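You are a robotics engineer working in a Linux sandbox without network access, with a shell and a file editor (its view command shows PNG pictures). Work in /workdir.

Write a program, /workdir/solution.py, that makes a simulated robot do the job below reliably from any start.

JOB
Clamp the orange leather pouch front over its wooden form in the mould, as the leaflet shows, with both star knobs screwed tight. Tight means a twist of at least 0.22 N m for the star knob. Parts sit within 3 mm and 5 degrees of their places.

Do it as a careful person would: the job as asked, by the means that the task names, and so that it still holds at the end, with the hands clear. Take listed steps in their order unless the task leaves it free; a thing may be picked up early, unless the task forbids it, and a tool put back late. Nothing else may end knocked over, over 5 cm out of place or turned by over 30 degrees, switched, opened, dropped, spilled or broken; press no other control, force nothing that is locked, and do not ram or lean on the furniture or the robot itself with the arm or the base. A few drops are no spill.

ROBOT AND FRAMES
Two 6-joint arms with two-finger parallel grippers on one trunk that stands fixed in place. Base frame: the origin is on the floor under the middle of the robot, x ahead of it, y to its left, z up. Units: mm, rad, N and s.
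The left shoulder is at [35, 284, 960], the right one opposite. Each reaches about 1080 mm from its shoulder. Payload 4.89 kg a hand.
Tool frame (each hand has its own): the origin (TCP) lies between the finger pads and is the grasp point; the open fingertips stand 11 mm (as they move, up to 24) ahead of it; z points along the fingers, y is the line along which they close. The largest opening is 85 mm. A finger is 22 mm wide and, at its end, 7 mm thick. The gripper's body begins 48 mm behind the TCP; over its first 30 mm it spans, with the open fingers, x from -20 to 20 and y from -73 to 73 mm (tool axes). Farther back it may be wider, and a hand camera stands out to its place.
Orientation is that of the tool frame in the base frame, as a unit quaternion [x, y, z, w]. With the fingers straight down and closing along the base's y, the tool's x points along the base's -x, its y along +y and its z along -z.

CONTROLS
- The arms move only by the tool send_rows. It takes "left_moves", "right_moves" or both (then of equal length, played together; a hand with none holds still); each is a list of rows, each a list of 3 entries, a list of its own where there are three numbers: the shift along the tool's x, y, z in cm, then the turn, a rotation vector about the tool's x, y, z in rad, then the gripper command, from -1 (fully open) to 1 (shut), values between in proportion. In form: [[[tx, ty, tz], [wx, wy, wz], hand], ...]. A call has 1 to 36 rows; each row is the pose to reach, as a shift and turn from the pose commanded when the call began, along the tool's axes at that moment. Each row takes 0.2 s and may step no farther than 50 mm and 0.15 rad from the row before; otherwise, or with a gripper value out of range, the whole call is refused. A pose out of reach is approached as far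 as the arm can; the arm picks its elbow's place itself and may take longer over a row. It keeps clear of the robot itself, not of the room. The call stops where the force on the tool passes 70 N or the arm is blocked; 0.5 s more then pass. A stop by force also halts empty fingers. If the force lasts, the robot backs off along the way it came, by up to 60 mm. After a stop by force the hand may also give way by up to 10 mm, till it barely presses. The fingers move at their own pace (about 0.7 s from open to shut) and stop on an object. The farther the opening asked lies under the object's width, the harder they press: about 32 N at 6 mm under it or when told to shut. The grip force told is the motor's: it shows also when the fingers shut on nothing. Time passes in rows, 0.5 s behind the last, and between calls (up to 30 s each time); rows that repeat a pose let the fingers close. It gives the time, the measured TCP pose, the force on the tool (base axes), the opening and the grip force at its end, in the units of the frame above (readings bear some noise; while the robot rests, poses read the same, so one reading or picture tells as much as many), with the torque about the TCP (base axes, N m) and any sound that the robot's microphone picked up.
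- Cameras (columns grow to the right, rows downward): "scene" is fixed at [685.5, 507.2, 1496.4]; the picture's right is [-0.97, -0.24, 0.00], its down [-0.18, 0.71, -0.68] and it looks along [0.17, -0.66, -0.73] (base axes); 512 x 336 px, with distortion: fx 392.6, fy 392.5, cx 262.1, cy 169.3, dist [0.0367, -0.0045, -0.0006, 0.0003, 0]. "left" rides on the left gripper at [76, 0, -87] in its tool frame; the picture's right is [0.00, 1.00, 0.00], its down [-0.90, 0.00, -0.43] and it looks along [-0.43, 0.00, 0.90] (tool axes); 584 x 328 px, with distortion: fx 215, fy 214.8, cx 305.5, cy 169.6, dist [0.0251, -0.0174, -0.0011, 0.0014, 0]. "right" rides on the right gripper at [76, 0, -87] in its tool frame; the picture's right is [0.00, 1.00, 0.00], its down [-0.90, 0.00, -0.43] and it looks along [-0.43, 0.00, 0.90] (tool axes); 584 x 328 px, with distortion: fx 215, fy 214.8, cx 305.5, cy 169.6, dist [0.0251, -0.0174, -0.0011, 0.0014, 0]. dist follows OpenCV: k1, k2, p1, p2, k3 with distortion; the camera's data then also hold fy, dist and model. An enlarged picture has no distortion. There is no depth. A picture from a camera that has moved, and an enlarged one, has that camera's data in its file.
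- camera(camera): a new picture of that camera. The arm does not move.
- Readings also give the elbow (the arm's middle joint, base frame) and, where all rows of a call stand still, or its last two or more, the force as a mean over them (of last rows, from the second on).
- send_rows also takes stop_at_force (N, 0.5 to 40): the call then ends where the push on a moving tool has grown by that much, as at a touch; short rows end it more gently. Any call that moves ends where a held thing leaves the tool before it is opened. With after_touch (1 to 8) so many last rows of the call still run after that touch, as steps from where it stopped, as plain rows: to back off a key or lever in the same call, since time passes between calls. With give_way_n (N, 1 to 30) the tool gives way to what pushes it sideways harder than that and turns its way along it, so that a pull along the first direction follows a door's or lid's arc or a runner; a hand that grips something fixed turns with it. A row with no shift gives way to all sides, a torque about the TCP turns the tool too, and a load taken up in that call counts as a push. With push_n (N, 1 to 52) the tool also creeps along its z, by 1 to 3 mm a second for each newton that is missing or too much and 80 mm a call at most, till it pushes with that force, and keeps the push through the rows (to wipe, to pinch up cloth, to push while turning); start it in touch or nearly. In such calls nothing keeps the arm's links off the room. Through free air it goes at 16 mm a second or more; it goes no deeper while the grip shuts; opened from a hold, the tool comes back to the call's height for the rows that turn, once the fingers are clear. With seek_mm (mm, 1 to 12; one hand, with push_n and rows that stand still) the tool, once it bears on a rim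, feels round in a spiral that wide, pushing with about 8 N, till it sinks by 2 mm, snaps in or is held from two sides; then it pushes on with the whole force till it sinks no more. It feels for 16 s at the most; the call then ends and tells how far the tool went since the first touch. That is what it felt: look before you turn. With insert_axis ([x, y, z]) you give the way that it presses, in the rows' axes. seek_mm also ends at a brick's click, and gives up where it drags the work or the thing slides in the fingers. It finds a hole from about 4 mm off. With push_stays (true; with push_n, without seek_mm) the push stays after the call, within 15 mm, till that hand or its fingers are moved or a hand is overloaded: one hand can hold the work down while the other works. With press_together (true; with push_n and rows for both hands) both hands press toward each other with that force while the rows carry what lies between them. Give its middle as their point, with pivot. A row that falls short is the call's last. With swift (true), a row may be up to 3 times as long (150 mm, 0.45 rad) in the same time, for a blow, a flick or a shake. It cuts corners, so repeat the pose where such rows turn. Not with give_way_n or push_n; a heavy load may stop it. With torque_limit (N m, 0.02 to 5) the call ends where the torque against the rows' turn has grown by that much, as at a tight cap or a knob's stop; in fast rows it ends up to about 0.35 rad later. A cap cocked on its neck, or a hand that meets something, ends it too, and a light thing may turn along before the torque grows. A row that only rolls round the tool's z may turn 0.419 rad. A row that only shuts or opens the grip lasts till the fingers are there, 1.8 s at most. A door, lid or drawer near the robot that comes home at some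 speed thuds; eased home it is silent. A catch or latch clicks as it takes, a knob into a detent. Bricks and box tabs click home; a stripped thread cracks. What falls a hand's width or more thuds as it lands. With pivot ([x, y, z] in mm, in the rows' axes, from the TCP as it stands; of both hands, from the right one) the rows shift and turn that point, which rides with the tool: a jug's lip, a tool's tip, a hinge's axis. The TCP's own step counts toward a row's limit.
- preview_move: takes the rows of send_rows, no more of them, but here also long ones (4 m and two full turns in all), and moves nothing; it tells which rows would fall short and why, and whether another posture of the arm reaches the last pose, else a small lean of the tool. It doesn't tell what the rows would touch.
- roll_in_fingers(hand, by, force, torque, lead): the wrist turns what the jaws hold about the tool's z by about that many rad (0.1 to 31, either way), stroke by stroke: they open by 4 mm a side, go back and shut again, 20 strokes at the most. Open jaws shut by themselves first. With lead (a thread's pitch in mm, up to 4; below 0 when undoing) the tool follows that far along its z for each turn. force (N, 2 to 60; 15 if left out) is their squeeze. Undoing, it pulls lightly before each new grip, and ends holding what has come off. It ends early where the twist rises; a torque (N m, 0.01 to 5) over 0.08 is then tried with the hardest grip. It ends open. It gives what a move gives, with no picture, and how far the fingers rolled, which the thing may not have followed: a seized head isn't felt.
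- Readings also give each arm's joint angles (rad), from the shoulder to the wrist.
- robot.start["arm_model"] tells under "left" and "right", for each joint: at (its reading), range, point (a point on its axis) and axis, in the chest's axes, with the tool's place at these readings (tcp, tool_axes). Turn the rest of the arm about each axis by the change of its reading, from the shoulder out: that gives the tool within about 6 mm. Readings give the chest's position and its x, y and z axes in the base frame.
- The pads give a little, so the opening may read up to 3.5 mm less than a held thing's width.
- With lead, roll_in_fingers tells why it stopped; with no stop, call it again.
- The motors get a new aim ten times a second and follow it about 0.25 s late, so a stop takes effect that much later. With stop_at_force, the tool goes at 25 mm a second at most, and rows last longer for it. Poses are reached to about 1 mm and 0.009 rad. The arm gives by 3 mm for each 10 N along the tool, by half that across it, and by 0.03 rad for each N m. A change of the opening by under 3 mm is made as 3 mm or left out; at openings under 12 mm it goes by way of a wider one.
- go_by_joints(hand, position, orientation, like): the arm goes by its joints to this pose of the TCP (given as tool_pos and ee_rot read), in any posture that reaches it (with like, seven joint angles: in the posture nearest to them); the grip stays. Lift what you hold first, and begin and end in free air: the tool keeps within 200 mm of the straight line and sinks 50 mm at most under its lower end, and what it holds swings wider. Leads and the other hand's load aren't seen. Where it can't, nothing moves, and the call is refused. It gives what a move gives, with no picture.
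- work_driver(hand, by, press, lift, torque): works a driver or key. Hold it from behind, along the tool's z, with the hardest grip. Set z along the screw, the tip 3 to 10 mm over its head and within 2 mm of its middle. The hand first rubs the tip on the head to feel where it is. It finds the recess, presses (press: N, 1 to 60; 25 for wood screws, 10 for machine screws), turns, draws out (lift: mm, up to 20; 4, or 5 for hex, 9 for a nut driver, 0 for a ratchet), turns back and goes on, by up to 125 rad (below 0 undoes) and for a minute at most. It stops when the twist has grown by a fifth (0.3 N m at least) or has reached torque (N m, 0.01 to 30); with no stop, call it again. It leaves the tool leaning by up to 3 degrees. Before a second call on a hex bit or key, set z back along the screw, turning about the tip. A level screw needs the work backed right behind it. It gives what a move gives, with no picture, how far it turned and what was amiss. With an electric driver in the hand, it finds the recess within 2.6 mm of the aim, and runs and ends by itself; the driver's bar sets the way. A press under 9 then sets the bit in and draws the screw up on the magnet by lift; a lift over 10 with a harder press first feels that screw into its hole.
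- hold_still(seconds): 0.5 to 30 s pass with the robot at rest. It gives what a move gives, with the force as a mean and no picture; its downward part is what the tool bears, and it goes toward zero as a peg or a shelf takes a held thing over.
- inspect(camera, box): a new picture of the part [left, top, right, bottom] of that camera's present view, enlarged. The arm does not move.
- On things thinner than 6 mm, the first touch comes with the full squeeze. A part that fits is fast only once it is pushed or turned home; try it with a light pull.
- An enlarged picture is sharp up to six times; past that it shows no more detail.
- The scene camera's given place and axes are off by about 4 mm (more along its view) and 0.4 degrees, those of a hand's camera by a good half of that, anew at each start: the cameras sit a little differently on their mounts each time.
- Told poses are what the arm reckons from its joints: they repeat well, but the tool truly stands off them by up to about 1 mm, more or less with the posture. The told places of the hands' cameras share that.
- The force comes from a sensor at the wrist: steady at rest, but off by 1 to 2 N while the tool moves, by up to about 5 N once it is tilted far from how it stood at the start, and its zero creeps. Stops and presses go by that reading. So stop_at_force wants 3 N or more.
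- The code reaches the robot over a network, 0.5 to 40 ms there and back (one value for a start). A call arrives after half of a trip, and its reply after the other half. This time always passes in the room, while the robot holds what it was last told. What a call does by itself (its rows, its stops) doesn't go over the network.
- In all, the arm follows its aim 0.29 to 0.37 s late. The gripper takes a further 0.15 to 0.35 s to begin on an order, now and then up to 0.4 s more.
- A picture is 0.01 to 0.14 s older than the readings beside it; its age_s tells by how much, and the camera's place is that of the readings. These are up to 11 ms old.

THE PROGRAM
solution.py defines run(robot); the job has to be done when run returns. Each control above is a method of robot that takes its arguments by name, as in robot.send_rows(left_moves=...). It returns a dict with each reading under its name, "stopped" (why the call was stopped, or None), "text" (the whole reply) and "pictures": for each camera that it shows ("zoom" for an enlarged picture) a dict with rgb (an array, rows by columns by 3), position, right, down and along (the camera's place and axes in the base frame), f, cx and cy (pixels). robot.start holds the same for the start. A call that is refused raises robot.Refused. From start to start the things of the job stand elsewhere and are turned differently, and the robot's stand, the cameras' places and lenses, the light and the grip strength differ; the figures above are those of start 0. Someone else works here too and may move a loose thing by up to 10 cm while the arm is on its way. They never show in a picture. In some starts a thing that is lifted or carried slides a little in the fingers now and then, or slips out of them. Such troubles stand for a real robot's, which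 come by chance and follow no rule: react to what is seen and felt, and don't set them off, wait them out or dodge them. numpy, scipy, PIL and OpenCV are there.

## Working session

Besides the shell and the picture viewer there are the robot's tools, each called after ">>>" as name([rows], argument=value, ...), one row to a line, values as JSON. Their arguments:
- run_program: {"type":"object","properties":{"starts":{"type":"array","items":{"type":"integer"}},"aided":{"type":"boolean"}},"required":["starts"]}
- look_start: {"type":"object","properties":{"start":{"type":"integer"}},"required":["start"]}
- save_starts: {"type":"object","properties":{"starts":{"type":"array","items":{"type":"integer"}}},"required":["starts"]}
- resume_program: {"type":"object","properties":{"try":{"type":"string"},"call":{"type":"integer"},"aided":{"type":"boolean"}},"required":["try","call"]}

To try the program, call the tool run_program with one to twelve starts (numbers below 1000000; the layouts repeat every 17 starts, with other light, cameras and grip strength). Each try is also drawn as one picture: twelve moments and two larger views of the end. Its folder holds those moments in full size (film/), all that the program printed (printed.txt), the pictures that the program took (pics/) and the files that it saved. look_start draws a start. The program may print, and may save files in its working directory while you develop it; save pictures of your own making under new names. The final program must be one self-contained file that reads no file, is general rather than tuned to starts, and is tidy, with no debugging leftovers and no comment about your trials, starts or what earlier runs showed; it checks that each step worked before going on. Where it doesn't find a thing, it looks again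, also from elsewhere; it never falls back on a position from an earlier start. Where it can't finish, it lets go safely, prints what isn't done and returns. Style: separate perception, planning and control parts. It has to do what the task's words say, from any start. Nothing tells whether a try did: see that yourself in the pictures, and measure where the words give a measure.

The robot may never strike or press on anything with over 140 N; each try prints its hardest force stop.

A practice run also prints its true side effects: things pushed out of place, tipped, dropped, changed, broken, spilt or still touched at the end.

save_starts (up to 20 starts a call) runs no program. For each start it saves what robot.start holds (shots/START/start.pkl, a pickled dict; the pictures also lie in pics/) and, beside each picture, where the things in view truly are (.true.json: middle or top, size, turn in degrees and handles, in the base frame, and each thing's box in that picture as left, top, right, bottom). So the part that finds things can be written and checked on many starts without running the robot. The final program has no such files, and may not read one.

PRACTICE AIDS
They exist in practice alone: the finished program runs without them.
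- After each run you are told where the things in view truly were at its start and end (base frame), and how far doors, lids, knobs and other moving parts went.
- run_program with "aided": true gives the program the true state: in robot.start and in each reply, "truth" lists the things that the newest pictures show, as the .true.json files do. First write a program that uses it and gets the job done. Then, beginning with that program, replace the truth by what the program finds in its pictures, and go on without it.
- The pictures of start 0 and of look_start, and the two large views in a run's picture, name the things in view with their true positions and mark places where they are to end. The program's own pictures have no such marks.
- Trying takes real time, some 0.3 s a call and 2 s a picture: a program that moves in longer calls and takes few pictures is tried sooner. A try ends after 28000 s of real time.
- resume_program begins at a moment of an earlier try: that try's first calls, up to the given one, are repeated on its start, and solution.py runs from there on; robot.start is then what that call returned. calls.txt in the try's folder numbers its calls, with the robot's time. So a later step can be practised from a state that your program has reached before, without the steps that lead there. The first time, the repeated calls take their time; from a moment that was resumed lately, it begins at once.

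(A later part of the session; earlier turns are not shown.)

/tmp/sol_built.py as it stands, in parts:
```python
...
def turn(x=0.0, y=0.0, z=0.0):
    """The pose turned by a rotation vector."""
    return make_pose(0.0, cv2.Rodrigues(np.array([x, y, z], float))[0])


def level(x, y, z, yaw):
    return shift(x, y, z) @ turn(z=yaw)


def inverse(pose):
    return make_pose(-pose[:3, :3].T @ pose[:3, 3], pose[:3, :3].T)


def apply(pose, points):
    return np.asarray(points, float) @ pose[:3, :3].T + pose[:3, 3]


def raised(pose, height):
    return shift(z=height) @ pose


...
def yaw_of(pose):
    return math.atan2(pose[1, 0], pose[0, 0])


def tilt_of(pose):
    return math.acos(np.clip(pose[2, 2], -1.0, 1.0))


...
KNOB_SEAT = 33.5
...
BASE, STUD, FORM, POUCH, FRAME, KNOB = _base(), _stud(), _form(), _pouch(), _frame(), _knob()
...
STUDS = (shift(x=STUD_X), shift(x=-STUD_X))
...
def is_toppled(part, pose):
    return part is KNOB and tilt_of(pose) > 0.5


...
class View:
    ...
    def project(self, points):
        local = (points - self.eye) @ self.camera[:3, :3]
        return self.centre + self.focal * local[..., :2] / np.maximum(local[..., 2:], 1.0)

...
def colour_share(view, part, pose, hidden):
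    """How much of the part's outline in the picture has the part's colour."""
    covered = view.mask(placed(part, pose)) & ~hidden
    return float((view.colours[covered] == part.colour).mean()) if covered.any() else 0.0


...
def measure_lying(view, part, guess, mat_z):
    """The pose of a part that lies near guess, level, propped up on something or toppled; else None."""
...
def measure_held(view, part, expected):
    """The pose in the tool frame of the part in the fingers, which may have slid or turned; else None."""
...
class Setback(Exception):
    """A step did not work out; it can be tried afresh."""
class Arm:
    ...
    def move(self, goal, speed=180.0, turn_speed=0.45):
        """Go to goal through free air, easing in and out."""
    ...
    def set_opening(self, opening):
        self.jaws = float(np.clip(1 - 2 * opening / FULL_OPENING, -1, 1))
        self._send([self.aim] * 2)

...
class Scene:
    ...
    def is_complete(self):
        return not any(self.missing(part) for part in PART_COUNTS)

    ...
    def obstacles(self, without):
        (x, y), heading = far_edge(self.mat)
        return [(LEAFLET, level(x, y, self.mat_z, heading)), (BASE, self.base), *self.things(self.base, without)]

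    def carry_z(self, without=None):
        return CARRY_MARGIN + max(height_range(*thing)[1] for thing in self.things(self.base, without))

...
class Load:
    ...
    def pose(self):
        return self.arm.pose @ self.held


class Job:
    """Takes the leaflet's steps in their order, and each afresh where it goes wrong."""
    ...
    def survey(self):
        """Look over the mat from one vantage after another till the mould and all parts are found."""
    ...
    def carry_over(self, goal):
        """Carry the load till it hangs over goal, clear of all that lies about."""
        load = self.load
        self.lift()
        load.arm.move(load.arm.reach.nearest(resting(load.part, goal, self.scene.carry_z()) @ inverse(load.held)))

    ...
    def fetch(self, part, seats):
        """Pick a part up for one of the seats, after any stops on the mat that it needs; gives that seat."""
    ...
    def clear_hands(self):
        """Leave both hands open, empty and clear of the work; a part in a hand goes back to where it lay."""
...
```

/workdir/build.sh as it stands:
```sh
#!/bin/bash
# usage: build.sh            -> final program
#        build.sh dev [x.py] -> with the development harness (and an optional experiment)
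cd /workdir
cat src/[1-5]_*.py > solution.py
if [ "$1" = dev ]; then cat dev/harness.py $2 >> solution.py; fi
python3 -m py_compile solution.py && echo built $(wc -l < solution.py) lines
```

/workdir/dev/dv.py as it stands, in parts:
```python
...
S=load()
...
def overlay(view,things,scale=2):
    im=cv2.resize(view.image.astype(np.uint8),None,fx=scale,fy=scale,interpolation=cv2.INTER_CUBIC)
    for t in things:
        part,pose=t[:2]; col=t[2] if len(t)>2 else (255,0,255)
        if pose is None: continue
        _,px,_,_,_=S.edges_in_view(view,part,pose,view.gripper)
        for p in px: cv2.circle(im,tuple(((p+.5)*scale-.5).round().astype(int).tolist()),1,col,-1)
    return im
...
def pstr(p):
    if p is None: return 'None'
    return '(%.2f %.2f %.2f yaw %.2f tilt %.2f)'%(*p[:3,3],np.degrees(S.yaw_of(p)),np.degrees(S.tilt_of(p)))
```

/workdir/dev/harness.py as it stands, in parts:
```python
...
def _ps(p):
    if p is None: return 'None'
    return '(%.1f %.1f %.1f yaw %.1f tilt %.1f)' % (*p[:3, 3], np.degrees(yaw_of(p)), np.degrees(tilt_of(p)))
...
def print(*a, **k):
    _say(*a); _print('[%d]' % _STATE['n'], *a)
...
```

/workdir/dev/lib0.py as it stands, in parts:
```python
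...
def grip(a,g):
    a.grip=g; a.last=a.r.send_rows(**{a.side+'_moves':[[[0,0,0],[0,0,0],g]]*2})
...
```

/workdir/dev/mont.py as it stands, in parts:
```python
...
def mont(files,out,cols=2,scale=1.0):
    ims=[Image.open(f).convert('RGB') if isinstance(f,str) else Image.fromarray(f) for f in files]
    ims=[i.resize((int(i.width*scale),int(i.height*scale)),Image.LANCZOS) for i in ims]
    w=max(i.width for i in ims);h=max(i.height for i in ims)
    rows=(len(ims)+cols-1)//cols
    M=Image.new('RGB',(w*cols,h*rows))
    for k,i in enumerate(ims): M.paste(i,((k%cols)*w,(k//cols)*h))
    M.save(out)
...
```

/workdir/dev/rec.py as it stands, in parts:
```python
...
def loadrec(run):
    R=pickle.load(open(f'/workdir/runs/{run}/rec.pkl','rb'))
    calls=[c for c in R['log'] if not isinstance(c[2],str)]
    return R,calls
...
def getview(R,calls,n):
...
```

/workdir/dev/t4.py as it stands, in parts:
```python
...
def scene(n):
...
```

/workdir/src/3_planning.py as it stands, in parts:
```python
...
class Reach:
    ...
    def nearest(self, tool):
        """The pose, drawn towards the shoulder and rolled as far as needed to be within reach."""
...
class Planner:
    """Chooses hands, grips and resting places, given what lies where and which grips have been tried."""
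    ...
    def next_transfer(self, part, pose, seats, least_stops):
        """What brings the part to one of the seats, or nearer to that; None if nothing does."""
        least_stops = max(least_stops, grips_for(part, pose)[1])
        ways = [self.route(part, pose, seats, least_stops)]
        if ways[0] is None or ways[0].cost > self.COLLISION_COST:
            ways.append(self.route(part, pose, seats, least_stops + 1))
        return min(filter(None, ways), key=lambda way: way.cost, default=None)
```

```bash
cd /workdir; cat > dev/exp_topple.py <<'EOF'

def _retry(job, step, n=8):
    for k in range(n):
        try:
            if k: job.clear_hands()
            if not job.scene.is_complete(): job.survey()
            return step()
        except job.mishaps as e:
            print('Setback:', e)
    raise RuntimeError('stuck')
def _exp(self):
    rng = np.random.default_rng(int(abs(self.arms['left'].pose[:3, 3].sum()) * 10))
    sc = self.scene
    seats = [STUDS[1] @ level(0, 0, KNOB_SEAT, k * math.pi / 6) for k in range(12)]
    _retry(self, lambda: None)
    _choose = self.choose
    def choose(part, seats):
        keep = sc.loose
        odd = [t for t in keep if t.part is KNOB and is_toppled(KNOB, t.pose)]
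        if not odd or any(map(sc.is_on_mould, keep)): return _choose(part, seats)
        reaches = {side: arm.reach for side, arm in self.arms.items()}
        t = odd[0]
        tr = Planner(reaches, sc.obstacles(t), sc.bare, sc.mat_z, sc.carry_z(t), self.tried).next_transfer(part, t.pose, seats, 0)
        if tr is None: raise Setback('no plan')
        print('RIGHT', _ps(t.pose), tr.side, 'w', tr.grip.width, 'cost %.1f' % tr.cost, 'leans %.2f %.2f' % (math.pi - tilt_of(t.pose @ tr.grip.pose), math.pi - tilt_of(tr.goal @ tr.grip.pose)), _ps(tr.goal))
        return t, tr
    self.choose = choose
    for k in range(3):
        def drop():
            self.fetch(KNOB, seats)
            load = self.load; arm = load.arm
            a, b = load.origin[:3, 3], (sc.base @ seats[0])[:3, 3]
            p = a + (b - a) * rng.uniform(0.2, 0.9)
            self.carry_over(level(*p, yaw_of(load.origin)))
            arm.move(arm.reach.nearest(raised(arm.aim, 15) @ turn(y=rng.uniform(0.6, 0.95))))
            self.load = None
            arm.set_opening(70)
            print('DROPPED at', arm.pose[:3, 3])
        _retry(self, drop)
        self.tried.clear()
        _retry(self, lambda: None)
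        print('knobs', [_ps(t.pose) for t in sc.loose if t.part is KNOB])
    _retry(self, lambda: self.fetch(KNOB, seats))
    print('EXPERIMENT DONE')
Job.carry_out = _exp
EOF
./build.sh dev dev/exp_topple.py
```

```text
built 1875 lines
```

>>> run_program(starts=[1,6,10,20,24,25,28,30])

```text
start 1: the program ran to its end; ended at 306 s after 185 calls; force stops 0; side effects: none; picture: runs/015_start1/film.png
truly, at the start (base frame, mm): mould base middle [828.0, -192.0, 775.0], turned -96.0 degrees; pouch form middle [691.0, 92.0, 764.0], turned -90.0 degrees; moulded pouch front middle [796.0, 92.0, 766.0], turned -90.0 degrees; clamp frame middle [696.0, -378.0, 768.0], turned -90.0 degrees; star knob middle [801.0, -338.0, 764.0], turned -90.0 degrees; star knob middle [805.0, -403.0, 764.0], turned -122.0 degrees; pouch mould board middle [731.0, -128.0, 751.0], turned -90.0 degrees
truly, at the end (base frame, mm): mould base middle [828.0, -192.0, 775.0], turned -97.0 degrees; pouch form middle [691.0, 92.0, 764.0], turned -90.0 degrees; moulded pouch front middle [796.0, 92.0, 766.0], turned -90.0 degrees; clamp frame middle [696.0, -378.0, 768.0], turned -90.0 degrees; star knob middle [801.0, -338.0, 764.0], turned -90.0 degrees; star knob middle [625.0, -11.0, 764.0], turned -135.0 degrees
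[27] DROPPED at [ 740.7 -288.   866.1]
[40] knobs ['(804.5 -338.2 750.1 yaw 29.9 tilt 0.0)', '(717.0 -289.4 775.5 yaw 17.9 tilt 54.0)']
[40] RIGHT (717.0 -289.4 775.5 yaw 17.9 tilt 54.0) right w 37 cost 5.6 leans 0.24 0.78 (625.0 -10.0 750.0 yaw 0.0 tilt 0.0)
[72] DROPPED at [ 706.1 -138.4  865.9]
[84] knobs ['(674.5 -147.4 757.0 yaw -87.5 tilt 52.4)', '(804.3 -338.2 750.1 yaw -29.5 tilt 0.0)']
[84] RIGHT (674.5 -147.4 757.0 yaw -87.5 tilt 52.4) left w 37 cost 4.2 leans 0.24 0.78 (625.0 -10.0 750.0 yaw -90.0 tilt 0.0)
[117] DROPPED at [660.7 -48.9 865.9]
[130] knobs ['(804.2 -338.3 750.2 yaw 30.5 tilt 0.0)', '(695.1 -44.0 775.3 yaw 120.7 tilt 179.7)']
[130] RIGHT (695.1 -44.0 775.3 yaw 120.7 tilt 179.7) right w 18.2 cost 6.8 leans 0.70 0.87 (625.0 -40.0 769.0 yaw 90.0 tilt 90.0)
[147] RIGHT (625.4 -40.0 770.5 yaw 90.0 tilt 90.0) right w 37 cost 3.4 leans 0.79 0.78 (625.0 -10.0 750.2 yaw 45.0 tilt 0.0)
[150] Setback: the star knob lies otherwise than it did
[150] RIGHT (626.3 -35.4 768.8 yaw 90.0 tilt 89.8) right w 37 cost 4.2 leans 0.60 1.02 (625.0 -10.0 750.2 yaw 45.0 tilt 0.0)
[178] EXPERIMENT DONE
[185] Not done: the form is not in the mould; the pouch front is not in the mould; the clamp frame is not in the mould; 2 of the 2 star knobs not screwed tight.

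start 6: the program ran to its end; ended at 413 s after 206 calls; force stops 0; side effects: none; picture: runs/015_start6/film.png
truly, at the start (base frame, mm): mould base middle [625.0, -6.0, 775.0], turned 103.0 degrees; pouch form middle [641.0, 192.0, 764.0], turned -90.0 degrees; moulded pouch front middle [746.0, 192.0, 766.0], turned -90.0 degrees; clamp frame middle [646.0, -278.0, 768.0], turned -90.0 degrees; star knob middle [751.0, -238.0, 764.0], turned -90.0 degrees; star knob middle [751.0, -318.0, 764.0], turned -90.0 degrees; pouch mould leaflet middle [973.0, 47.0, 873.0], turned -85.0 degrees; pouch mould board middle [681.0, -28.0, 751.0], turned -90.0 degrees
truly, at the end (base frame, mm): mould base middle [625.0, -6.0, 775.0], turned 103.0 degrees; pouch form middle [641.0, 192.0, 764.0], turned -90.0 degrees; moulded pouch front middle [746.0, 192.0, 766.0], turned -90.0 degrees; clamp frame middle [646.0, -278.0, 768.0], turned -90.0 degrees; star knob middle [763.0, -69.0, 764.0], turned 60.0 degrees; star knob middle [751.0, -318.0, 764.0], turned -90.0 degrees
[27] DROPPED at [ 712.1 -184.1  864.5]
[39] knobs ['(750.2 -318.9 751.2 yaw 29.9 tilt 0.0)', '(760.2 -205.6 776.2 yaw 142.3 tilt 179.9)']
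[39] RIGHT (760.2 -205.6 776.2 yaw 142.3 tilt 179.9) left w 18.2 cost 7.8 leans 0.55 1.02 (745.0 5.0 770.0 yaw 180.0 tilt 90.0)
[55] RIGHT (745.3 4.5 770.9 yaw 180.0 tilt 89.9) right w 37 cost 3.7 leans 0.79 0.78 (745.0 20.0 751.2 yaw 180.0 tilt 0.0)
[59] Setback: the star knob lies otherwise than it did
[59] RIGHT (749.8 3.7 769.8 yaw 179.0 tilt 89.6) right w 37 cost 4.5 leans 0.60 1.02 (745.0 -10.0 751.2 yaw 135.0 tilt 0.0)
[90] DROPPED at [656.4 -83.6 864.9]
[102] knobs ['(750.2 -319.2 751.1 yaw 29.7 tilt 0.0)', '(769.0 -0.8 769.9 yaw -179.3 tilt 90.1)']
[102] RIGHT (769.0 -0.8 769.9 yaw -179.3 tilt 90.1) right w 37 cost 4.6 leans 0.60 1.02 (730.0 50.0 751.1 yaw -90.0 tilt 0.0)
[107] Setback: the star knob is no longer where it was
[107] RIGHT (769.9 -0.2 769.7 yaw -0.0 tilt 89.3) right w 37 cost 4.6 leans 0.59 1.02 (730.0 50.0 751.1 yaw 0.0 tilt 0.0)
[138] DROPPED at [627.8 -31.6 867.7]
[149] knobs ['(750.2 -319.2 751.0 yaw 29.9 tilt 0.0)', '(547.7 -29.4 776.2 yaw -142.7 tilt 179.6)']
[149] RIGHT (547.7 -29.4 776.2 yaw -142.7 tilt 179.6) right w 18.2 cost 7.9 leans 0.56 1.02 (745.0 -10.0 769.8 yaw 180.0 tilt 90.0)
[165] RIGHT (745.3 -10.4 770.9 yaw 179.9 tilt 89.9) left w 37 cost 3.9 leans 1.02 0.55 (745.0 -10.0 751.0 yaw 135.0 tilt 0.0)
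[169] Setback: the star knob lies otherwise than it did
[169] RIGHT (749.9 -12.1 769.8 yaw 179.6 tilt 90.1) left w 37 cost 4.7 leans 0.60 1.02 (760.0 -70.0 751.0 yaw 180.0 tilt 0.0)
[199] EXPERIMENT DONE
[206] Not done: the form is not in the mould; the pouch front is not in the mould; the clamp frame is not in the mould; 2 of the 2 star knobs not screwed tight.

start 10: the program ran to its end; ended at 570 s after 279 calls; force stops 0; side effects: mould knob1 on the floor; picture: runs/015_start10/film.png
truly, at the start (base frame, mm): mould base middle [641.0, -74.0, 775.0], turned -63.0 degrees; pouch form middle [647.0, 134.0, 764.0], turned -89.0 degrees; moulded pouch front middle [752.0, 135.0, 766.0], turned -89.0 degrees; clamp frame middle [657.0, -336.0, 768.0], turned -89.0 degrees; star knob middle [761.0, -295.0, 764.0], turned -89.0 degrees; star knob middle [772.0, -352.0, 764.0], turned -13.0 degrees; pouch mould board middle [689.0, -85.0, 751.0], turned -89.0 degrees
truly, at the end (base frame, mm): mould base middle [641.0, -74.0, 775.0], turned -63.0 degrees; pouch form middle [647.0, 134.0, 764.0], turned -89.0 degrees; moulded pouch front middle [752.0, 135.0, 766.0], turned -89.0 degrees; clamp frame middle [657.0, -336.0, 768.0], turned -89.0 degrees; star knob middle [762.0, -295.0, 764.0], turned -89.0 degrees; star knob middle [573.0, 224.0, 18.0], turned 29.0 degrees
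[27] DROPPED at [635.1 -64.4 866.6]
[38] knobs ['(759.8 -294.2 752.6 yaw 30.8 tilt 0.0)', '(584.4 -128.9 778.3 yaw -136.9 tilt 177.5)']
[38] RIGHT (584.4 -128.9 778.3 yaw -136.9 tilt 177.5) left w 18.2 cost 8.3 leans 0.71 0.87 (730.0 5.0 771.4 yaw -0.0 tilt 90.0)
[54] RIGHT (730.7 5.3 770.8 yaw -0.3 tilt 90.2) right w 37 cost 4.1 leans 0.55 1.02 (775.0 -55.0 752.6 yaw 45.0 tilt 0.0)
[58] Setback: the star knob lies otherwise than it did
[58] RIGHT (734.6 3.8 771.2 yaw -1.6 tilt 89.6) right w 37 cost 5.3 leans 0.82 0.78 (790.0 5.0 752.6 yaw 90.0 tilt 0.0)
[91] DROPPED at [688.9  37.6 866.3]
[103] knobs ['(759.9 -294.9 752.5 yaw 30.7 tilt 0.0)', '(725.2 30.8 777.6 yaw 131.5 tilt 179.5)']
[103] RIGHT (725.2 30.8 777.6 yaw 131.5 tilt 179.5) right w 18.2 cost 7.9 leans 0.55 1.02 (580.0 230.0 771.3 yaw -135.0 tilt 90.0)
[114] Setback: the right hand fell short of its pose
[120] RIGHT (728.7 31.9 777.0 yaw 132.8 tilt 179.9) right w 18.2 cost 7.9 leans 0.70 0.87 (580.0 230.0 771.3 yaw -135.0 tilt 90.0)
[131] Setback: the right hand fell short of its pose
[137] RIGHT (729.4 32.7 777.2 yaw 132.8 tilt 179.6) right w 18.2 cost 8.5 leans 0.54 1.02 (775.0 -55.0 771.3 yaw -26.6 tilt 90.0)
[153] RIGHT (775.6 -55.1 769.6 yaw -162.6 tilt 89.9) left w 37 cost 4.5 leans 0.79 0.78 (790.0 -40.0 752.5 yaw 135.0 tilt 0.0)
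[159] Setback: the star knob is no longer where it was
[159] RIGHT (777.5 -55.1 771.7 yaw -176.4 tilt 91.3) right w 37 cost 5.3 leans 0.84 0.78 (790.0 -25.0 752.5 yaw 0.0 tilt 0.0)
[183] Setback: the star knob lies otherwise than it did
[198] DROPPED at [612.8 -11.1 866.8]
[229] knobs ['(760.2 -294.8 752.5 yaw 30.8 tilt 0.0)']
[272] EXPERIMENT DONE
[279] Not done: the form is not in the mould; the pouch front is not in the mould; the clamp frame is not in the mould; 2 of the 2 star knobs not screwed tight.

start 20: the program ran to its end; ended at 484 s after 254 calls; force stops 0; side effects: mould knob0 on the floor; picture: runs/015_start20/film.png
truly, at the start (base frame, mm): mould base middle [762.0, -39.0, 775.0], turned 0.0 degrees; pouch form middle [746.0, 140.0, 764.0], turned -90.0 degrees; moulded pouch front middle [851.0, 140.0, 766.0], turned -90.0 degrees; clamp frame middle [750.0, -330.0, 768.0], turned -90.0 degrees; star knob middle [855.0, -290.0, 764.0], turned -90.0 degrees; star knob middle [861.0, -346.0, 764.0], turned -160.0 degrees; pouch mould board middle [785.0, -80.0, 751.0], turned -90.0 degrees
truly, at the end (base frame, mm): mould base middle [762.0, -39.0, 775.0], turned 0.0 degrees; pouch form middle [746.0, 140.0, 764.0], turned -90.0 degrees; moulded pouch front middle [851.0, 140.0, 766.0], turned -90.0 degrees; clamp frame middle [750.0, -330.0, 768.0], turned -90.0 degrees; star knob middle [615.0, -719.0, 18.0], turned -31.0 degrees; star knob middle [745.0, -160.0, 764.0], turned 75.0 degrees
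[27] DROPPED at [ 756.4 -152.9  867.1]
[38] knobs ['(863.9 -346.4 751.9 yaw 20.7 tilt 0.0)', '(788.7 -165.7 776.9 yaw 165.1 tilt 179.7)']
[38] RIGHT (788.7 -165.7 776.9 yaw 165.1 tilt 179.7) right w 18.2 cost 7.8 leans 0.70 0.87 (685.0 -160.0 770.6 yaw 180.0 tilt 90.0)
[55] RIGHT (685.1 -161.0 770.0 yaw 179.8 tilt 90.2) right w 37 cost 3.8 leans 0.80 0.78 (685.0 -160.0 751.8 yaw 180.0 tilt 0.0)
[59] Setback: the star knob lies otherwise than it did
[59] RIGHT (689.3 -159.1 771.0 yaw 178.1 tilt 91.3) left w 37 cost 4.8 leans 0.84 0.78 (685.0 -160.0 751.8 yaw 135.0 tilt 0.0)
[92] DROPPED at [680.2 -97.5 868.6]
[120] knobs ['(863.8 -346.3 751.9 yaw 20.5 tilt 0.0)']
[162] DROPPED at [ 721.6 -205.   867.2]
[192] knobs ['(667.8 -198.5 759.1 yaw 78.8 tilt 52.7)']
[219] RIGHT (668.0 -198.7 758.6 yaw 161.7 tilt 52.8) right w 37 cost 4.7 leans 0.40 0.55 (745.0 -160.0 751.6 yaw 135.0 tilt 0.0)
[247] EXPERIMENT DONE
[254] Not done: the form is not in the mould; the pouch front is not in the mould; the clamp frame is not in the mould; 2 of the 2 star knobs not screwed tight.

start 24: the program ran to its end; ended at 772 s after 364 calls; force stops 0; side effects: mould knob1 on the floor; picture: runs/015_start24/film.png
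truly, at the start (base frame, mm): mould base middle [859.0, -158.0, 775.0], turned -91.0 degrees; pouch form middle [801.0, 63.0, 764.0], turned -91.0 degrees; moulded pouch front middle [906.0, 62.0, 766.0], turned -91.0 degrees; clamp frame middle [801.0, -407.0, 768.0], turned -91.0 degrees; star knob middle [903.0, -378.0, 764.0], turned 59.0 degrees; star knob middle [908.0, -467.0, 764.0], turned 38.0 degrees; pouch mould board middle [839.0, -158.0, 751.0], turned -91.0 degrees
truly, at the end (base frame, mm): mould base middle [859.0, -158.0, 775.0], turned -91.0 degrees; pouch form middle [801.0, 63.0, 764.0], turned -91.0 degrees; moulded pouch front middle [906.0, 62.0, 766.0], turned -91.0 degrees; clamp frame middle [801.0, -407.0, 768.0], turned -91.0 degrees; star knob middle [731.0, -143.0, 764.0], turned -30.0 degrees; star knob middle [527.0, -192.0, 12.0], turned -30.0 degrees
[27] DROPPED at [ 803.3 -230.3  865.2]
[39] knobs ['(749.0 -207.5 776.1 yaw 157.4 tilt 179.7)', '(903.6 -378.0 751.1 yaw 58.7 tilt 0.0)']
[39] RIGHT (749.0 -207.5 776.1 yaw 157.4 tilt 179.7) right w 18.2 cost 7.5 leans 0.70 0.87 (730.0 -40.0 769.9 yaw 180.0 tilt 90.0)
[46] Setback: the star knob is not to be seen in the fingers
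[47] RIGHT (749.6 -208.1 776.1 yaw 157.1 tilt 179.9) left w 18.2 cost 7.6 leans 0.70 0.87 (745.0 -25.0 769.9 yaw 108.4 tilt 90.0)
[53] Setback: the star knob is no longer where it was
[53] RIGHT (746.9 -126.3 776.1 yaw 104.2 tilt 179.7) right w 18.2 cost 7.5 leans 0.70 0.87 (730.0 -40.0 769.9 yaw 180.0 tilt 90.0)
[69] RIGHT (730.9 -40.2 770.0 yaw -179.8 tilt 89.8) right w 37 cost 3.8 leans 1.02 0.55 (730.0 -10.0 751.1 yaw -90.0 tilt 0.0)
[73] Setback: the star knob lies otherwise than it did
[73] RIGHT (733.9 -41.1 770.0 yaw -179.3 tilt 90.7) right w 37 cost 4.6 leans 0.83 0.78 (730.0 -10.0 751.1 yaw -90.0 tilt 0.0)
[104] DROPPED at [691.  -93.  864.9]
[144] knobs ['(904.4 -378.3 750.4 yaw -1.2 tilt 0.0)']
[195] DROPPED at [ 758.1 -188.5  866. ]
[233] knobs ['(780.9 -206.0 776.0 yaw 141.3 tilt 179.7)']
[270] RIGHT (780.7 -205.8 776.5 yaw -159.2 tilt 179.6) right w 18.2 cost 7.8 leans 0.69 0.87 (745.0 -85.0 770.2 yaw -135.0 tilt 90.0)
[286] RIGHT (744.7 -84.8 770.1 yaw -134.8 tilt 89.9) right w 37 cost 3.9 leans 0.79 0.78 (745.0 -100.0 751.4 yaw -135.0 tilt 0.0)
[289] Setback: the star knob lies otherwise than it did
[329] RIGHT (745.0 -81.2 769.9 yaw -137.0 tilt 89.9) right w 37 cost 4.8 leans 0.60 1.02 (730.0 -145.0 751.2 yaw 90.0 tilt 0.0)
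[357] EXPERIMENT DONE
[364] Not done: the form is not in the mould; the pouch front is not in the mould; the clamp frame is not in the mould; 2 of the 2 star knobs not screwed tight.

start 25: the program ran to its end; ended at 454 s after 237 calls; force stops 0; side effects: mould knob0 on the floor; picture: runs/015_start25/film.png
truly, at the start (base frame, mm): mould base middle [744.0, -57.0, 775.0], turned 87.0 degrees; pouch form middle [769.0, 176.0, 764.0], turned 76.0 degrees; moulded pouch front middle [854.0, 168.0, 766.0], turned -91.0 degrees; clamp frame middle [746.0, -301.0, 768.0], turned -91.0 degrees; star knob middle [866.0, -273.0, 764.0], turned -101.0 degrees; star knob middle [850.0, -342.0, 764.0], turned -91.0 degrees
truly, at the end (base frame, mm): mould base middle [744.0, -57.0, 775.0], turned 87.0 degrees; pouch form middle [769.0, 176.0, 764.0], turned 76.0 degrees; moulded pouch front middle [854.0, 168.0, 766.0], turned -91.0 degrees; clamp frame middle [746.0, -301.0, 768.0], turned -91.0 degrees; star knob middle [363.0, -679.0, 18.0], turned -81.0 degrees; star knob middle [684.0, 125.0, 764.0], turned -30.0 degrees
[27] DROPPED at [ 719.2 -202.3  868.1]
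[38] knobs ['(637.5 -158.7 750.9 yaw 46.7 tilt 0.0)', '(851.9 -341.3 750.9 yaw 29.7 tilt 0.0)']
[53] DROPPED at [591.1 -47.  865.2]
[86] knobs ['(851.9 -341.1 750.9 yaw 29.8 tilt 0.0)']
[130] DROPPED at [ 778.2 -220.1  866.3]
[167] knobs ['(755.0 -202.9 780.7 yaw -44.4 tilt 52.5)']
[202] RIGHT (754.9 -203.0 781.6 yaw 37.5 tilt 52.6) right w 37 cost 5.0 leans 0.41 0.55 (685.0 125.0 750.9 yaw 90.0 tilt 0.0)
[230] EXPERIMENT DONE
[237] Not done: the form is not in the mould; the pouch front is not in the mould; the clamp frame is not in the mould; 2 of the 2 star knobs not screwed tight.

start 28: the program ran to its end; ended at 449 s after 236 calls; force stops 0; side effects: mould knob1 on the floor; picture: runs/015_start28/film.png
truly, at the start (base frame, mm): mould base middle [782.0, -73.0, 775.0], turned -24.0 degrees; pouch form middle [749.0, 135.0, 764.0], turned -90.0 degrees; moulded pouch front middle [854.0, 135.0, 766.0], turned -90.0 degrees; clamp frame middle [755.0, -335.0, 768.0], turned -90.0 degrees; star knob middle [860.0, -295.0, 764.0], turned -90.0 degrees; star knob middle [860.0, -375.0, 764.0], turned -90.0 degrees; pouch mould board middle [789.0, -85.0, 751.0], turned -90.0 degrees
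truly, at the end (base frame, mm): mould base middle [782.0, -73.0, 775.0], turned -24.0 degrees; pouch form middle [749.0, 135.0, 764.0], turned -90.0 degrees; moulded pouch front middle [854.0, 135.0, 766.0], turned -90.0 degrees; clamp frame middle [755.0, -335.0, 768.0], turned -90.0 degrees; star knob middle [859.0, -295.0, 764.0], turned -89.0 degrees; star knob middle [630.0, 681.0, 18.0], turned 37.0 degrees
[21] Setback: the star knob is not to be seen in the fingers
[29] Setback: the star knob is no longer where it was
[43] DROPPED at [713.5 -85.5 864.9]
[55] knobs ['(863.5 -296.4 750.6 yaw 30.5 tilt 0.0)', '(726.5 -68.1 798.4 yaw -179.0 tilt 179.8)']
[72] RIGHT (685.0 -159.8 769.6 yaw -179.9 tilt 90.0) right w 37 cost 3.8 leans 0.79 0.78 (700.0 -160.0 750.6 yaw 180.0 tilt 0.0)
[76] Setback: the star knob lies otherwise than it did
[76] RIGHT (681.3 -158.6 769.8 yaw 179.6 tilt 91.3) left w 37 cost 4.8 leans 0.63 1.02 (700.0 -160.0 750.6 yaw 135.0 tilt 0.0)
[109] DROPPED at [ 687.1 -127.4  867.2]
[120] knobs ['(660.5 -134.1 760.6 yaw 111.2 tilt 86.4)', '(863.8 -296.6 750.4 yaw 30.5 tilt 0.0)']
[120] RIGHT (660.5 -134.1 760.6 yaw 111.2 tilt 86.4) left w 37 cost 13.3 leans 0.25 0.00 (700.0 230.0 769.2 yaw 135.0 tilt 90.0)
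[125] Setback: the star knob is no longer where it was
[125] RIGHT (661.3 -130.8 750.3 yaw 15.5 tilt 55.0) left w 37 cost 6.7 leans 0.08 1.02 (700.0 230.0 750.4 yaw -135.0 tilt 0.0)
[128] Setback: the star knob lies otherwise than it did
[128] RIGHT (660.0 -132.2 757.4 yaw -1.2 tilt 52.2) right w 37 cost 5.1 leans 0.40 0.55 (865.0 20.0 750.4 yaw 0.0 tilt 0.0)
[160] DROPPED at [653.   27.4 867. ]
[189] knobs ['(863.6 -296.5 750.3 yaw 31.2 tilt 0.0)']
[229] EXPERIMENT DONE
[236] Not done: the form is not in the mould; the pouch front is not in the mould; the clamp frame is not in the mould; 2 of the 2 star knobs not screwed tight.

start 30: the program ran to its end; ended at 1494 s after 662 calls; force stops 0; side effects: mould knob0 on the floor; mould knob1 on the floor; picture: runs/015_start30/film.png
truly, at the start (base frame, mm): mould base middle [767.0, -47.0, 775.0], turned 89.0 degrees; pouch form middle [791.0, 142.0, 764.0], turned -90.0 degrees; moulded pouch front middle [896.0, 142.0, 766.0], turned -90.0 degrees; clamp frame middle [796.0, -328.0, 768.0], turned -90.0 degrees; star knob middle [901.0, -288.0, 764.0], turned -90.0 degrees; star knob middle [901.0, -368.0, 764.0], turned -90.0 degrees
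truly, at the end (base frame, mm): mould base middle [767.0, -47.0, 775.0], turned 89.0 degrees; pouch form middle [791.0, 142.0, 764.0], turned -90.0 degrees; moulded pouch front middle [896.0, 142.0, 766.0], turned -90.0 degrees; clamp frame middle [796.0, -328.0, 768.0], turned -90.0 degrees; star knob middle [77.0, -297.0, 18.0], turned -33.0 degrees; star knob middle [-939.0, -762.0, 14.0], turned -156.0 degrees
[27] DROPPED at [ 775.  -326.7  866.5]
[38] knobs ['(901.4 -287.5 751.8 yaw 30.6 tilt 0.0)', '(804.8 -311.6 777.0 yaw -135.1 tilt 179.4)']
[38] RIGHT (804.8 -311.6 777.0 yaw -135.1 tilt 179.4) right w 18.2 cost 9.4 leans 0.69 0.87 (880.0 -55.0 770.6 yaw 180.0 tilt 90.0)
[45] Setback: the star knob is not to be seen in the fingers
[46] RIGHT (804.3 -311.8 776.9 yaw -134.8 tilt 179.8) right w 18.2 cost 11.7 leans 0.70 0.87 (880.0 -55.0 770.6 yaw -26.6 tilt 90.0)
[53] Setback: the star knob is not to be seen in the fingers
[54] RIGHT (804.9 -311.9 776.9 yaw -134.8 tilt 179.8) right w 18.2 cost 12.3 leans 0.70 0.87 (880.0 -55.0 770.6 yaw -26.6 tilt 90.0)
[61] Setback: the star knob is not to be seen in the fingers
[62] RIGHT (804.7 -312.2 776.9 yaw -135.0 tilt 179.8) right w 18.2 cost 13.5 leans 0.55 1.02 (910.0 -130.0 770.6 yaw -26.6 tilt 90.0)
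[78] RIGHT (909.9 -129.7 770.6 yaw 164.7 tilt 90.0) left w 37 cost 5.8 leans 0.79 0.78 (880.0 -55.0 751.8 yaw 90.0 tilt 0.0)
[82] Setback: the star knob lies otherwise than it did
[82] RIGHT (904.5 -130.4 770.5 yaw -178.4 tilt 89.7) left w 37 cost 6.1 leans 0.60 1.02 (880.0 -40.0 751.8 yaw 90.0 tilt 0.0)
[108] Setback: the star knob is not to be seen in the fingers
[116] Setback: the star knob is no longer where it was
[130] DROPPED at [ 719.3 -214.1  866. ]
[181] knobs ['(879.4 -39.8 751.8 yaw 29.6 tilt 0.0)']
[244] DROPPED at [ 716.7 -135.9  867.3]
[291] knobs []
[339] Setback: the star knob is not to be seen
[384] Setback: the star knob is not to be seen
[430] Setback: the star knob is not to be seen
[477] Setback: the star knob is not to be seen
[523] Setback: the star knob is not to be seen
[569] Setback: the star knob is not to be seen
[616] Setback: the star knob is not to be seen
[662] Setback: the star knob is not to be seen
Traceback (most recent call last):
  File "solution.py", line 1826, in run
    _run(_Rec(robot))
    ~~~~^^^^^^^^^^^^^
  File "solution.py", line 1734, in run
    job.carry_out()
    ~~~~~~~~~~~~~^^
  File "solution.py", line 1873, in _exp
    _retry(self, lambda: self.fetch(KNOB, seats))
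    ~~~~~~^^^^^^^^^^^^^^^^^^^^^^^^^^^^^^^^^^^^^^^
  File "solution.py", line 1840, in _retry
    raise RuntimeError('stuck')
RuntimeError: stuck
```

```bash
cd /workdir; grep -h -B6 "not to be seen in the fingers" runs/015_start30/log.txt | grep -E "held|lying" | cut -c1-200; grep -B8 "fell short" runs/015_start10/log.txt | cut -c1-330 | head -12; for r in 6 10 28; do echo == $r; grep -E "lying star.*None" runs/015_start$r/log.txt | cut -c1-120 | head -12; done; grep -E "^\[1(1[5-9]|2[0-9])" runs/015_start28/log.txt | grep lying | cut -c1-170
```

```text
[ 37   41.6]   lying star knob guess (902.5 -290.0 751.8 yaw 0.0 tilt 0.0) -> (901.4 -287.5 751.8 yaw 30.6 tilt 0.0)
[ 38   41.6]   lying star knob guess (792.5 -295.0 751.8 yaw 0.0 tilt 0.0) -> (804.8 -311.6 777.0 yaw -135.1 tilt 179.4)
[ 41   57.6]   lying star knob guess (804.8 -311.6 777.0 yaw -135.1 tilt 179.4) -> (804.3 -311.8 776.9 yaw -134.8 tilt 179.8)
[ 45   69.0]   held star knob None
[ 49   86.9]   lying star knob guess (804.3 -311.8 776.9 yaw -134.8 tilt 179.8) -> (804.9 -311.9 776.9 yaw -134.8 tilt 179.8)
[ 53  100.3]   held star knob None
[ 57  115.6]   lying star knob guess (804.9 -311.9 776.9 yaw -134.8 tilt 179.8) -> (804.7 -312.2 776.9 yaw -135.0 tilt 179.8)
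[ 61  122.5]   held star knob None
[104  230.1]   lying star knob guess (901.4 -287.5 751.8 yaw 30.6 tilt 0.0) -> (901.2 -288.1 752.4 yaw 29.9 tilt 0.0)
[108  236.5]   held star knob None
[102  188.4]   lying star knob guess (758.3 -298.2 752.5 yaw 0.0 tilt 0.0) -> (759.9 -294.9 752.5 yaw 30.7 tilt 0.0)
[103  188.4]   lying star knob guess (723.3 34.3 752.5 yaw 0.0 tilt 0.0) -> (725.2 30.8 777.6 yaw 131.5 tilt 179.5)
[103  188.4] knobs ['(759.9 -294.9 752.5 yaw 30.7 tilt 0.0)', '(725.2 30.8 777.6 yaw 131.5 tilt 179.5)']
[103  188.4] RIGHT (725.2 30.8 777.6 yaw 131.5 tilt 179.5) right w 18.2 cost 7.9 leans 0.55 1.02 (580.0 230.0 771.3 yaw -135.0 tilt 90.0)
[106  206.5]   lying star knob guess (725.2 30.8 777.6 yaw 131.5 tilt 179.5) -> (727.1 30.5 777.5 yaw 71.7 tilt 179.8)
[110  213.5]   held star knob tool-in-part [ -4.6  -8.5 -16.6] change [0.4 0.5 0.6] rot [-0.1 -0.2 -0.9]
[113  217.3]   held star knob tool-in-part [ -4.9  -8.4 -15.7] change [-0.1 -0.3 -0.1] rot [ 0.3 -0.1  0.6]
[114  222.4]    ~ send_rows right [584.3, 218.9, 845.3] F [2.0, -1.8, 1.3] T [0.27, 0.3, 0.03] gap 17.9 ['right hand out of reach, approached as far as the arm can: row 22 (row 22: the arm would meet the other arm; s']
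[114  222.4] Setback: the right hand fell short of its pose
[118  235.2]    ~ send_rows right [725.8, 22.7, 792.7] F [-0.1, -0.2, 3.2] T [-0.15, 0.01, 0.0] gap 17.9 ['stopped in row 24 (right hand): TOUCH']
[118  235.2]   felt True: part in base frame (-54.3 127.7 24.5 yaw -163.7 tilt 179.9) F [-0.1 -0.2  3.2]
[120  238.6] RIGHT (728.7 31.9 777.0 yaw 132.8 tilt 179.9) right w 18.2 cost 7.9 leans 0.70 0.87 (580.0 230.0 771.3 yaw -135.0 tilt 90.0)
== 6
[105  191.3]   lying star knob guess (769.0 -0.8 769.9 yaw -179.3 tilt 90.1) -> None
== 10
[157  329.9]   lying star knob guess (775.6 -55.1 769.6 yaw -162.6 tilt 89.9) -> None
[209  428.9]   lying star knob guess (653.3 -360.7 752.5 yaw 0.0 tilt 0.0) -> None
[218  445.2]   lying star knob guess (475.8 214.3 752.5 yaw 0.0 tilt 0.0) -> None
[219  445.2]   lying star knob guess (470.8 -213.2 752.5 yaw 0.0 tilt 0.0) -> None
[220  445.2]   lying star knob guess (448.3 -95.7 752.5 yaw 0.0 tilt 0.0) -> None
[221  445.2]   lying star knob guess (435.8 214.3 752.5 yaw 0.0 tilt 0.0) -> None
[222  445.2]   lying star knob guess (478.3 109.3 752.5 yaw 0.0 tilt 0.0) -> None
[223  445.2]   lying star knob guess (475.8 -108.2 752.5 yaw 0.0 tilt 0.0) -> None
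[224  445.2]   lying star knob guess (440.8 96.8 752.5 yaw 0.0 tilt 0.0) -> None
[229  480.2]   lying star knob guess (650.8 -358.2 752.5 yaw 0.0 tilt 0.0) -> None
[239  487.2]   lying star knob guess (653.3 -360.7 752.4 yaw 0.0 tilt 0.0) -> None
[248  503.8]   lying star knob guess (478.3 211.8 752.4 yaw 0.0 tilt 0.0) -> None
== 28
[ 27   37.5]   lying star knob guess (860.3 -375.0 752.8 yaw 29.7 tilt 0.0) -> None
[123  230.1]   lying star knob guess (660.5 -134.1 760.6 yaw 111.2 tilt 86.4) -> None
[171  328.4]   lying star knob guess (757.5 -367.5 750.3 yaw 0.0 tilt 0.0) -> None
[172  328.4]   lying star knob guess (757.5 -362.5 750.3 yaw 0.0 tilt 0.0) -> None
[185  351.4]   lying star knob guess (555.0 -402.5 750.3 yaw 0.0 tilt 0.0) -> None
[186  351.4]   lying star knob guess (540.0 45.0 750.3 yaw 0.0 tilt 0.0) -> None
[187  351.4]   lying star knob guess (552.5 -62.5 750.3 yaw 0.0 tilt 0.0) -> None
[188  351.4]   lying star knob guess (755.0 -362.5 750.3 yaw 0.0 tilt 0.0) -> None
[189  351.4]   lying star knob guess (557.5 -117.5 750.3 yaw 0.0 tilt 0.0) -> None
[199  374.3]   lying star knob guess (757.5 -367.5 750.6 yaw 0.0 tilt 0.0) -> None
[200  374.3]   lying star knob guess (752.5 -365.0 750.6 yaw 0.0 tilt 0.0) -> None
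[214  397.9]   lying star knob guess (555.0 -392.5 750.6 yaw 0.0 tilt 0.0) -> None
[116  213.0]   lying clamp frame guess (762.5 -337.5 750.4 yaw 90.0 tilt 0.0) -> (755.6 -335.4 764.2 yaw -90.0 tilt 0.0)
[117  213.0]   lying pouch front guess (845.0 142.5 750.4 yaw 85.0 tilt 0.0) -> (854.3 135.5 752.1 yaw -89.9 tilt 0.0)
[118  213.0]   lying form guess (747.5 140.0 750.4 yaw 95.0 tilt 0.0) -> (748.5 135.4 753.1 yaw -89.8 tilt 0.0)
[119  213.0]   lying star knob guess (670.0 -127.5 750.4 yaw 0.0 tilt 0.0) -> (660.5 -134.1 760.6 yaw 111.2 tilt 86.4)
[120  213.0]   lying star knob guess (865.0 -295.0 750.4 yaw 0.0 tilt 0.0) -> (863.8 -296.6 750.4 yaw 30.5 tilt 0.0)
[123  230.1]   lying star knob guess (660.5 -134.1 760.6 yaw 111.2 tilt 86.4) -> None
[125  230.1]   lying star knob guess (670.0 -127.5 750.4 yaw 0.0 tilt 0.0) -> (661.3 -130.8 750.3 yaw 15.5 tilt 55.0)
[128  250.7]   lying star knob guess (661.3 -130.8 750.3 yaw 15.5 tilt 55.0) -> (660.0 -132.2 757.4 yaw -1.2 tilt 52.2)
```

```bash
cd /workdir/dev; cat > t6.py <<'EOF'
from rec import *
ims=[]
for a in sys.argv[1:]:
    run,n=a.split(':'); n=int(n); R,calls=loadrec(run)
    tag=[t[0] for t in R['views'] if t[1]==n][0]
    v,th=getview(R,calls,n); part,exp=th[0]
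    fits=[]
    of=S.best_fit
    def bf(*a,**k):
        r=of(*a,**k); fits.append(r); return r
    S.best_fit=bf; t=time.time()
    r=S.measure_lying(v,part,exp,751.5) if tag=='lying' else S.measure_held(v,part,inverse(v.tool)@exp); S.best_fit=of
    f=fits[-1]
    print(a,tag,pstr(exp),[round(f.support,2) for f in fits],pstr(f.pose),'inview %.2f col %.2f'%(f.in_view,S.colour_share(v,part,f.pose,v.gripper)),r is not None,'%.1fs'%(time.time()-t))
    v.image=np.clip((v.image/255)**0.55*255,0,255)
    im=overlay(v,[(part,f.pose)],scale=3)
    px=v.project(apply(exp,part.corners))*3
    c=(px.min(0)+px.max(0))/2; h=np.ptp(px,axis=0).max()*0.85
    M=np.array([[250/h,0,250-c[0]*250/h],[0,250/h,250-c[1]*250/h]])
    ims.append(cv2.warpAffine(cv2.GaussianBlur(im,(0,0),max(h/700,.1)),M,(500,500),flags=cv2.INTER_AREA))
mont(ims,'/tmp/o.png',4,1.0)
EOF
python3 t6.py 015_start30:45 015_start30:61 015_start6:105 015_start10:157 015_start28:119 015_start28:123 015_start28:125 015_start28:128
```

```text
015_start30:45 held (803.79 -311.95 776.60 yaw -134.77 tilt 179.84) [0.65, 0.67] (810.96 -312.62 787.71 yaw -126.80 tilt 170.69) inview 0.81 col 0.09 False 3.2s
015_start30:61 held (804.50 -312.49 776.62 yaw -135.03 tilt 179.89) [0.79, 0.8] (804.84 -311.93 777.04 yaw -134.36 tilt 179.94) inview 0.93 col 0.44 False 3.5s
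015_start6:105 lying (768.98 -0.83 769.91 yaw -179.30 tilt 90.13) [0.47, 0.76, 0.74] (769.82 -0.30 769.84 yaw -176.82 tilt 89.32) inview 1.00 col 0.85 False 4.2s
015_start10:157 lying (775.60 -55.06 769.60 yaw -162.56 tilt 89.91) [0.35, 0.67, 0.64] (777.49 -57.49 766.78 yaw -150.20 tilt 94.56) inview 1.00 col 0.66 False 3.8s
015_start28:119 lying (670.00 -127.50 750.43 yaw 0.00 tilt 0.00) [0.45, 0.73, 0.77] (660.43 -134.12 760.86 yaw 111.26 tilt 86.40) inview 1.00 col 0.71 True 3.0s
015_start28:123 lying (660.50 -134.06 760.62 yaw 111.18 tilt 86.38) [0.34, 0.71, 0.72] (658.90 -132.45 754.49 yaw 50.52 tilt 78.38) inview 1.00 col 0.71 False 3.4s
015_start28:125 lying (670.00 -127.50 750.43 yaw 0.00 tilt 0.00) [0.45, 0.79, 0.82] (661.19 -130.94 750.59 yaw 14.76 tilt 55.12) inview 1.00 col 0.73 True 3.4s
015_start28:128 lying (661.27 -130.84 750.35 yaw 15.53 tilt 55.01) [0.62, 0.95, 0.97] (660.87 -131.71 759.96 yaw -1.23 tilt 52.24) inview 1.00 col 0.90 True 0.2s
```

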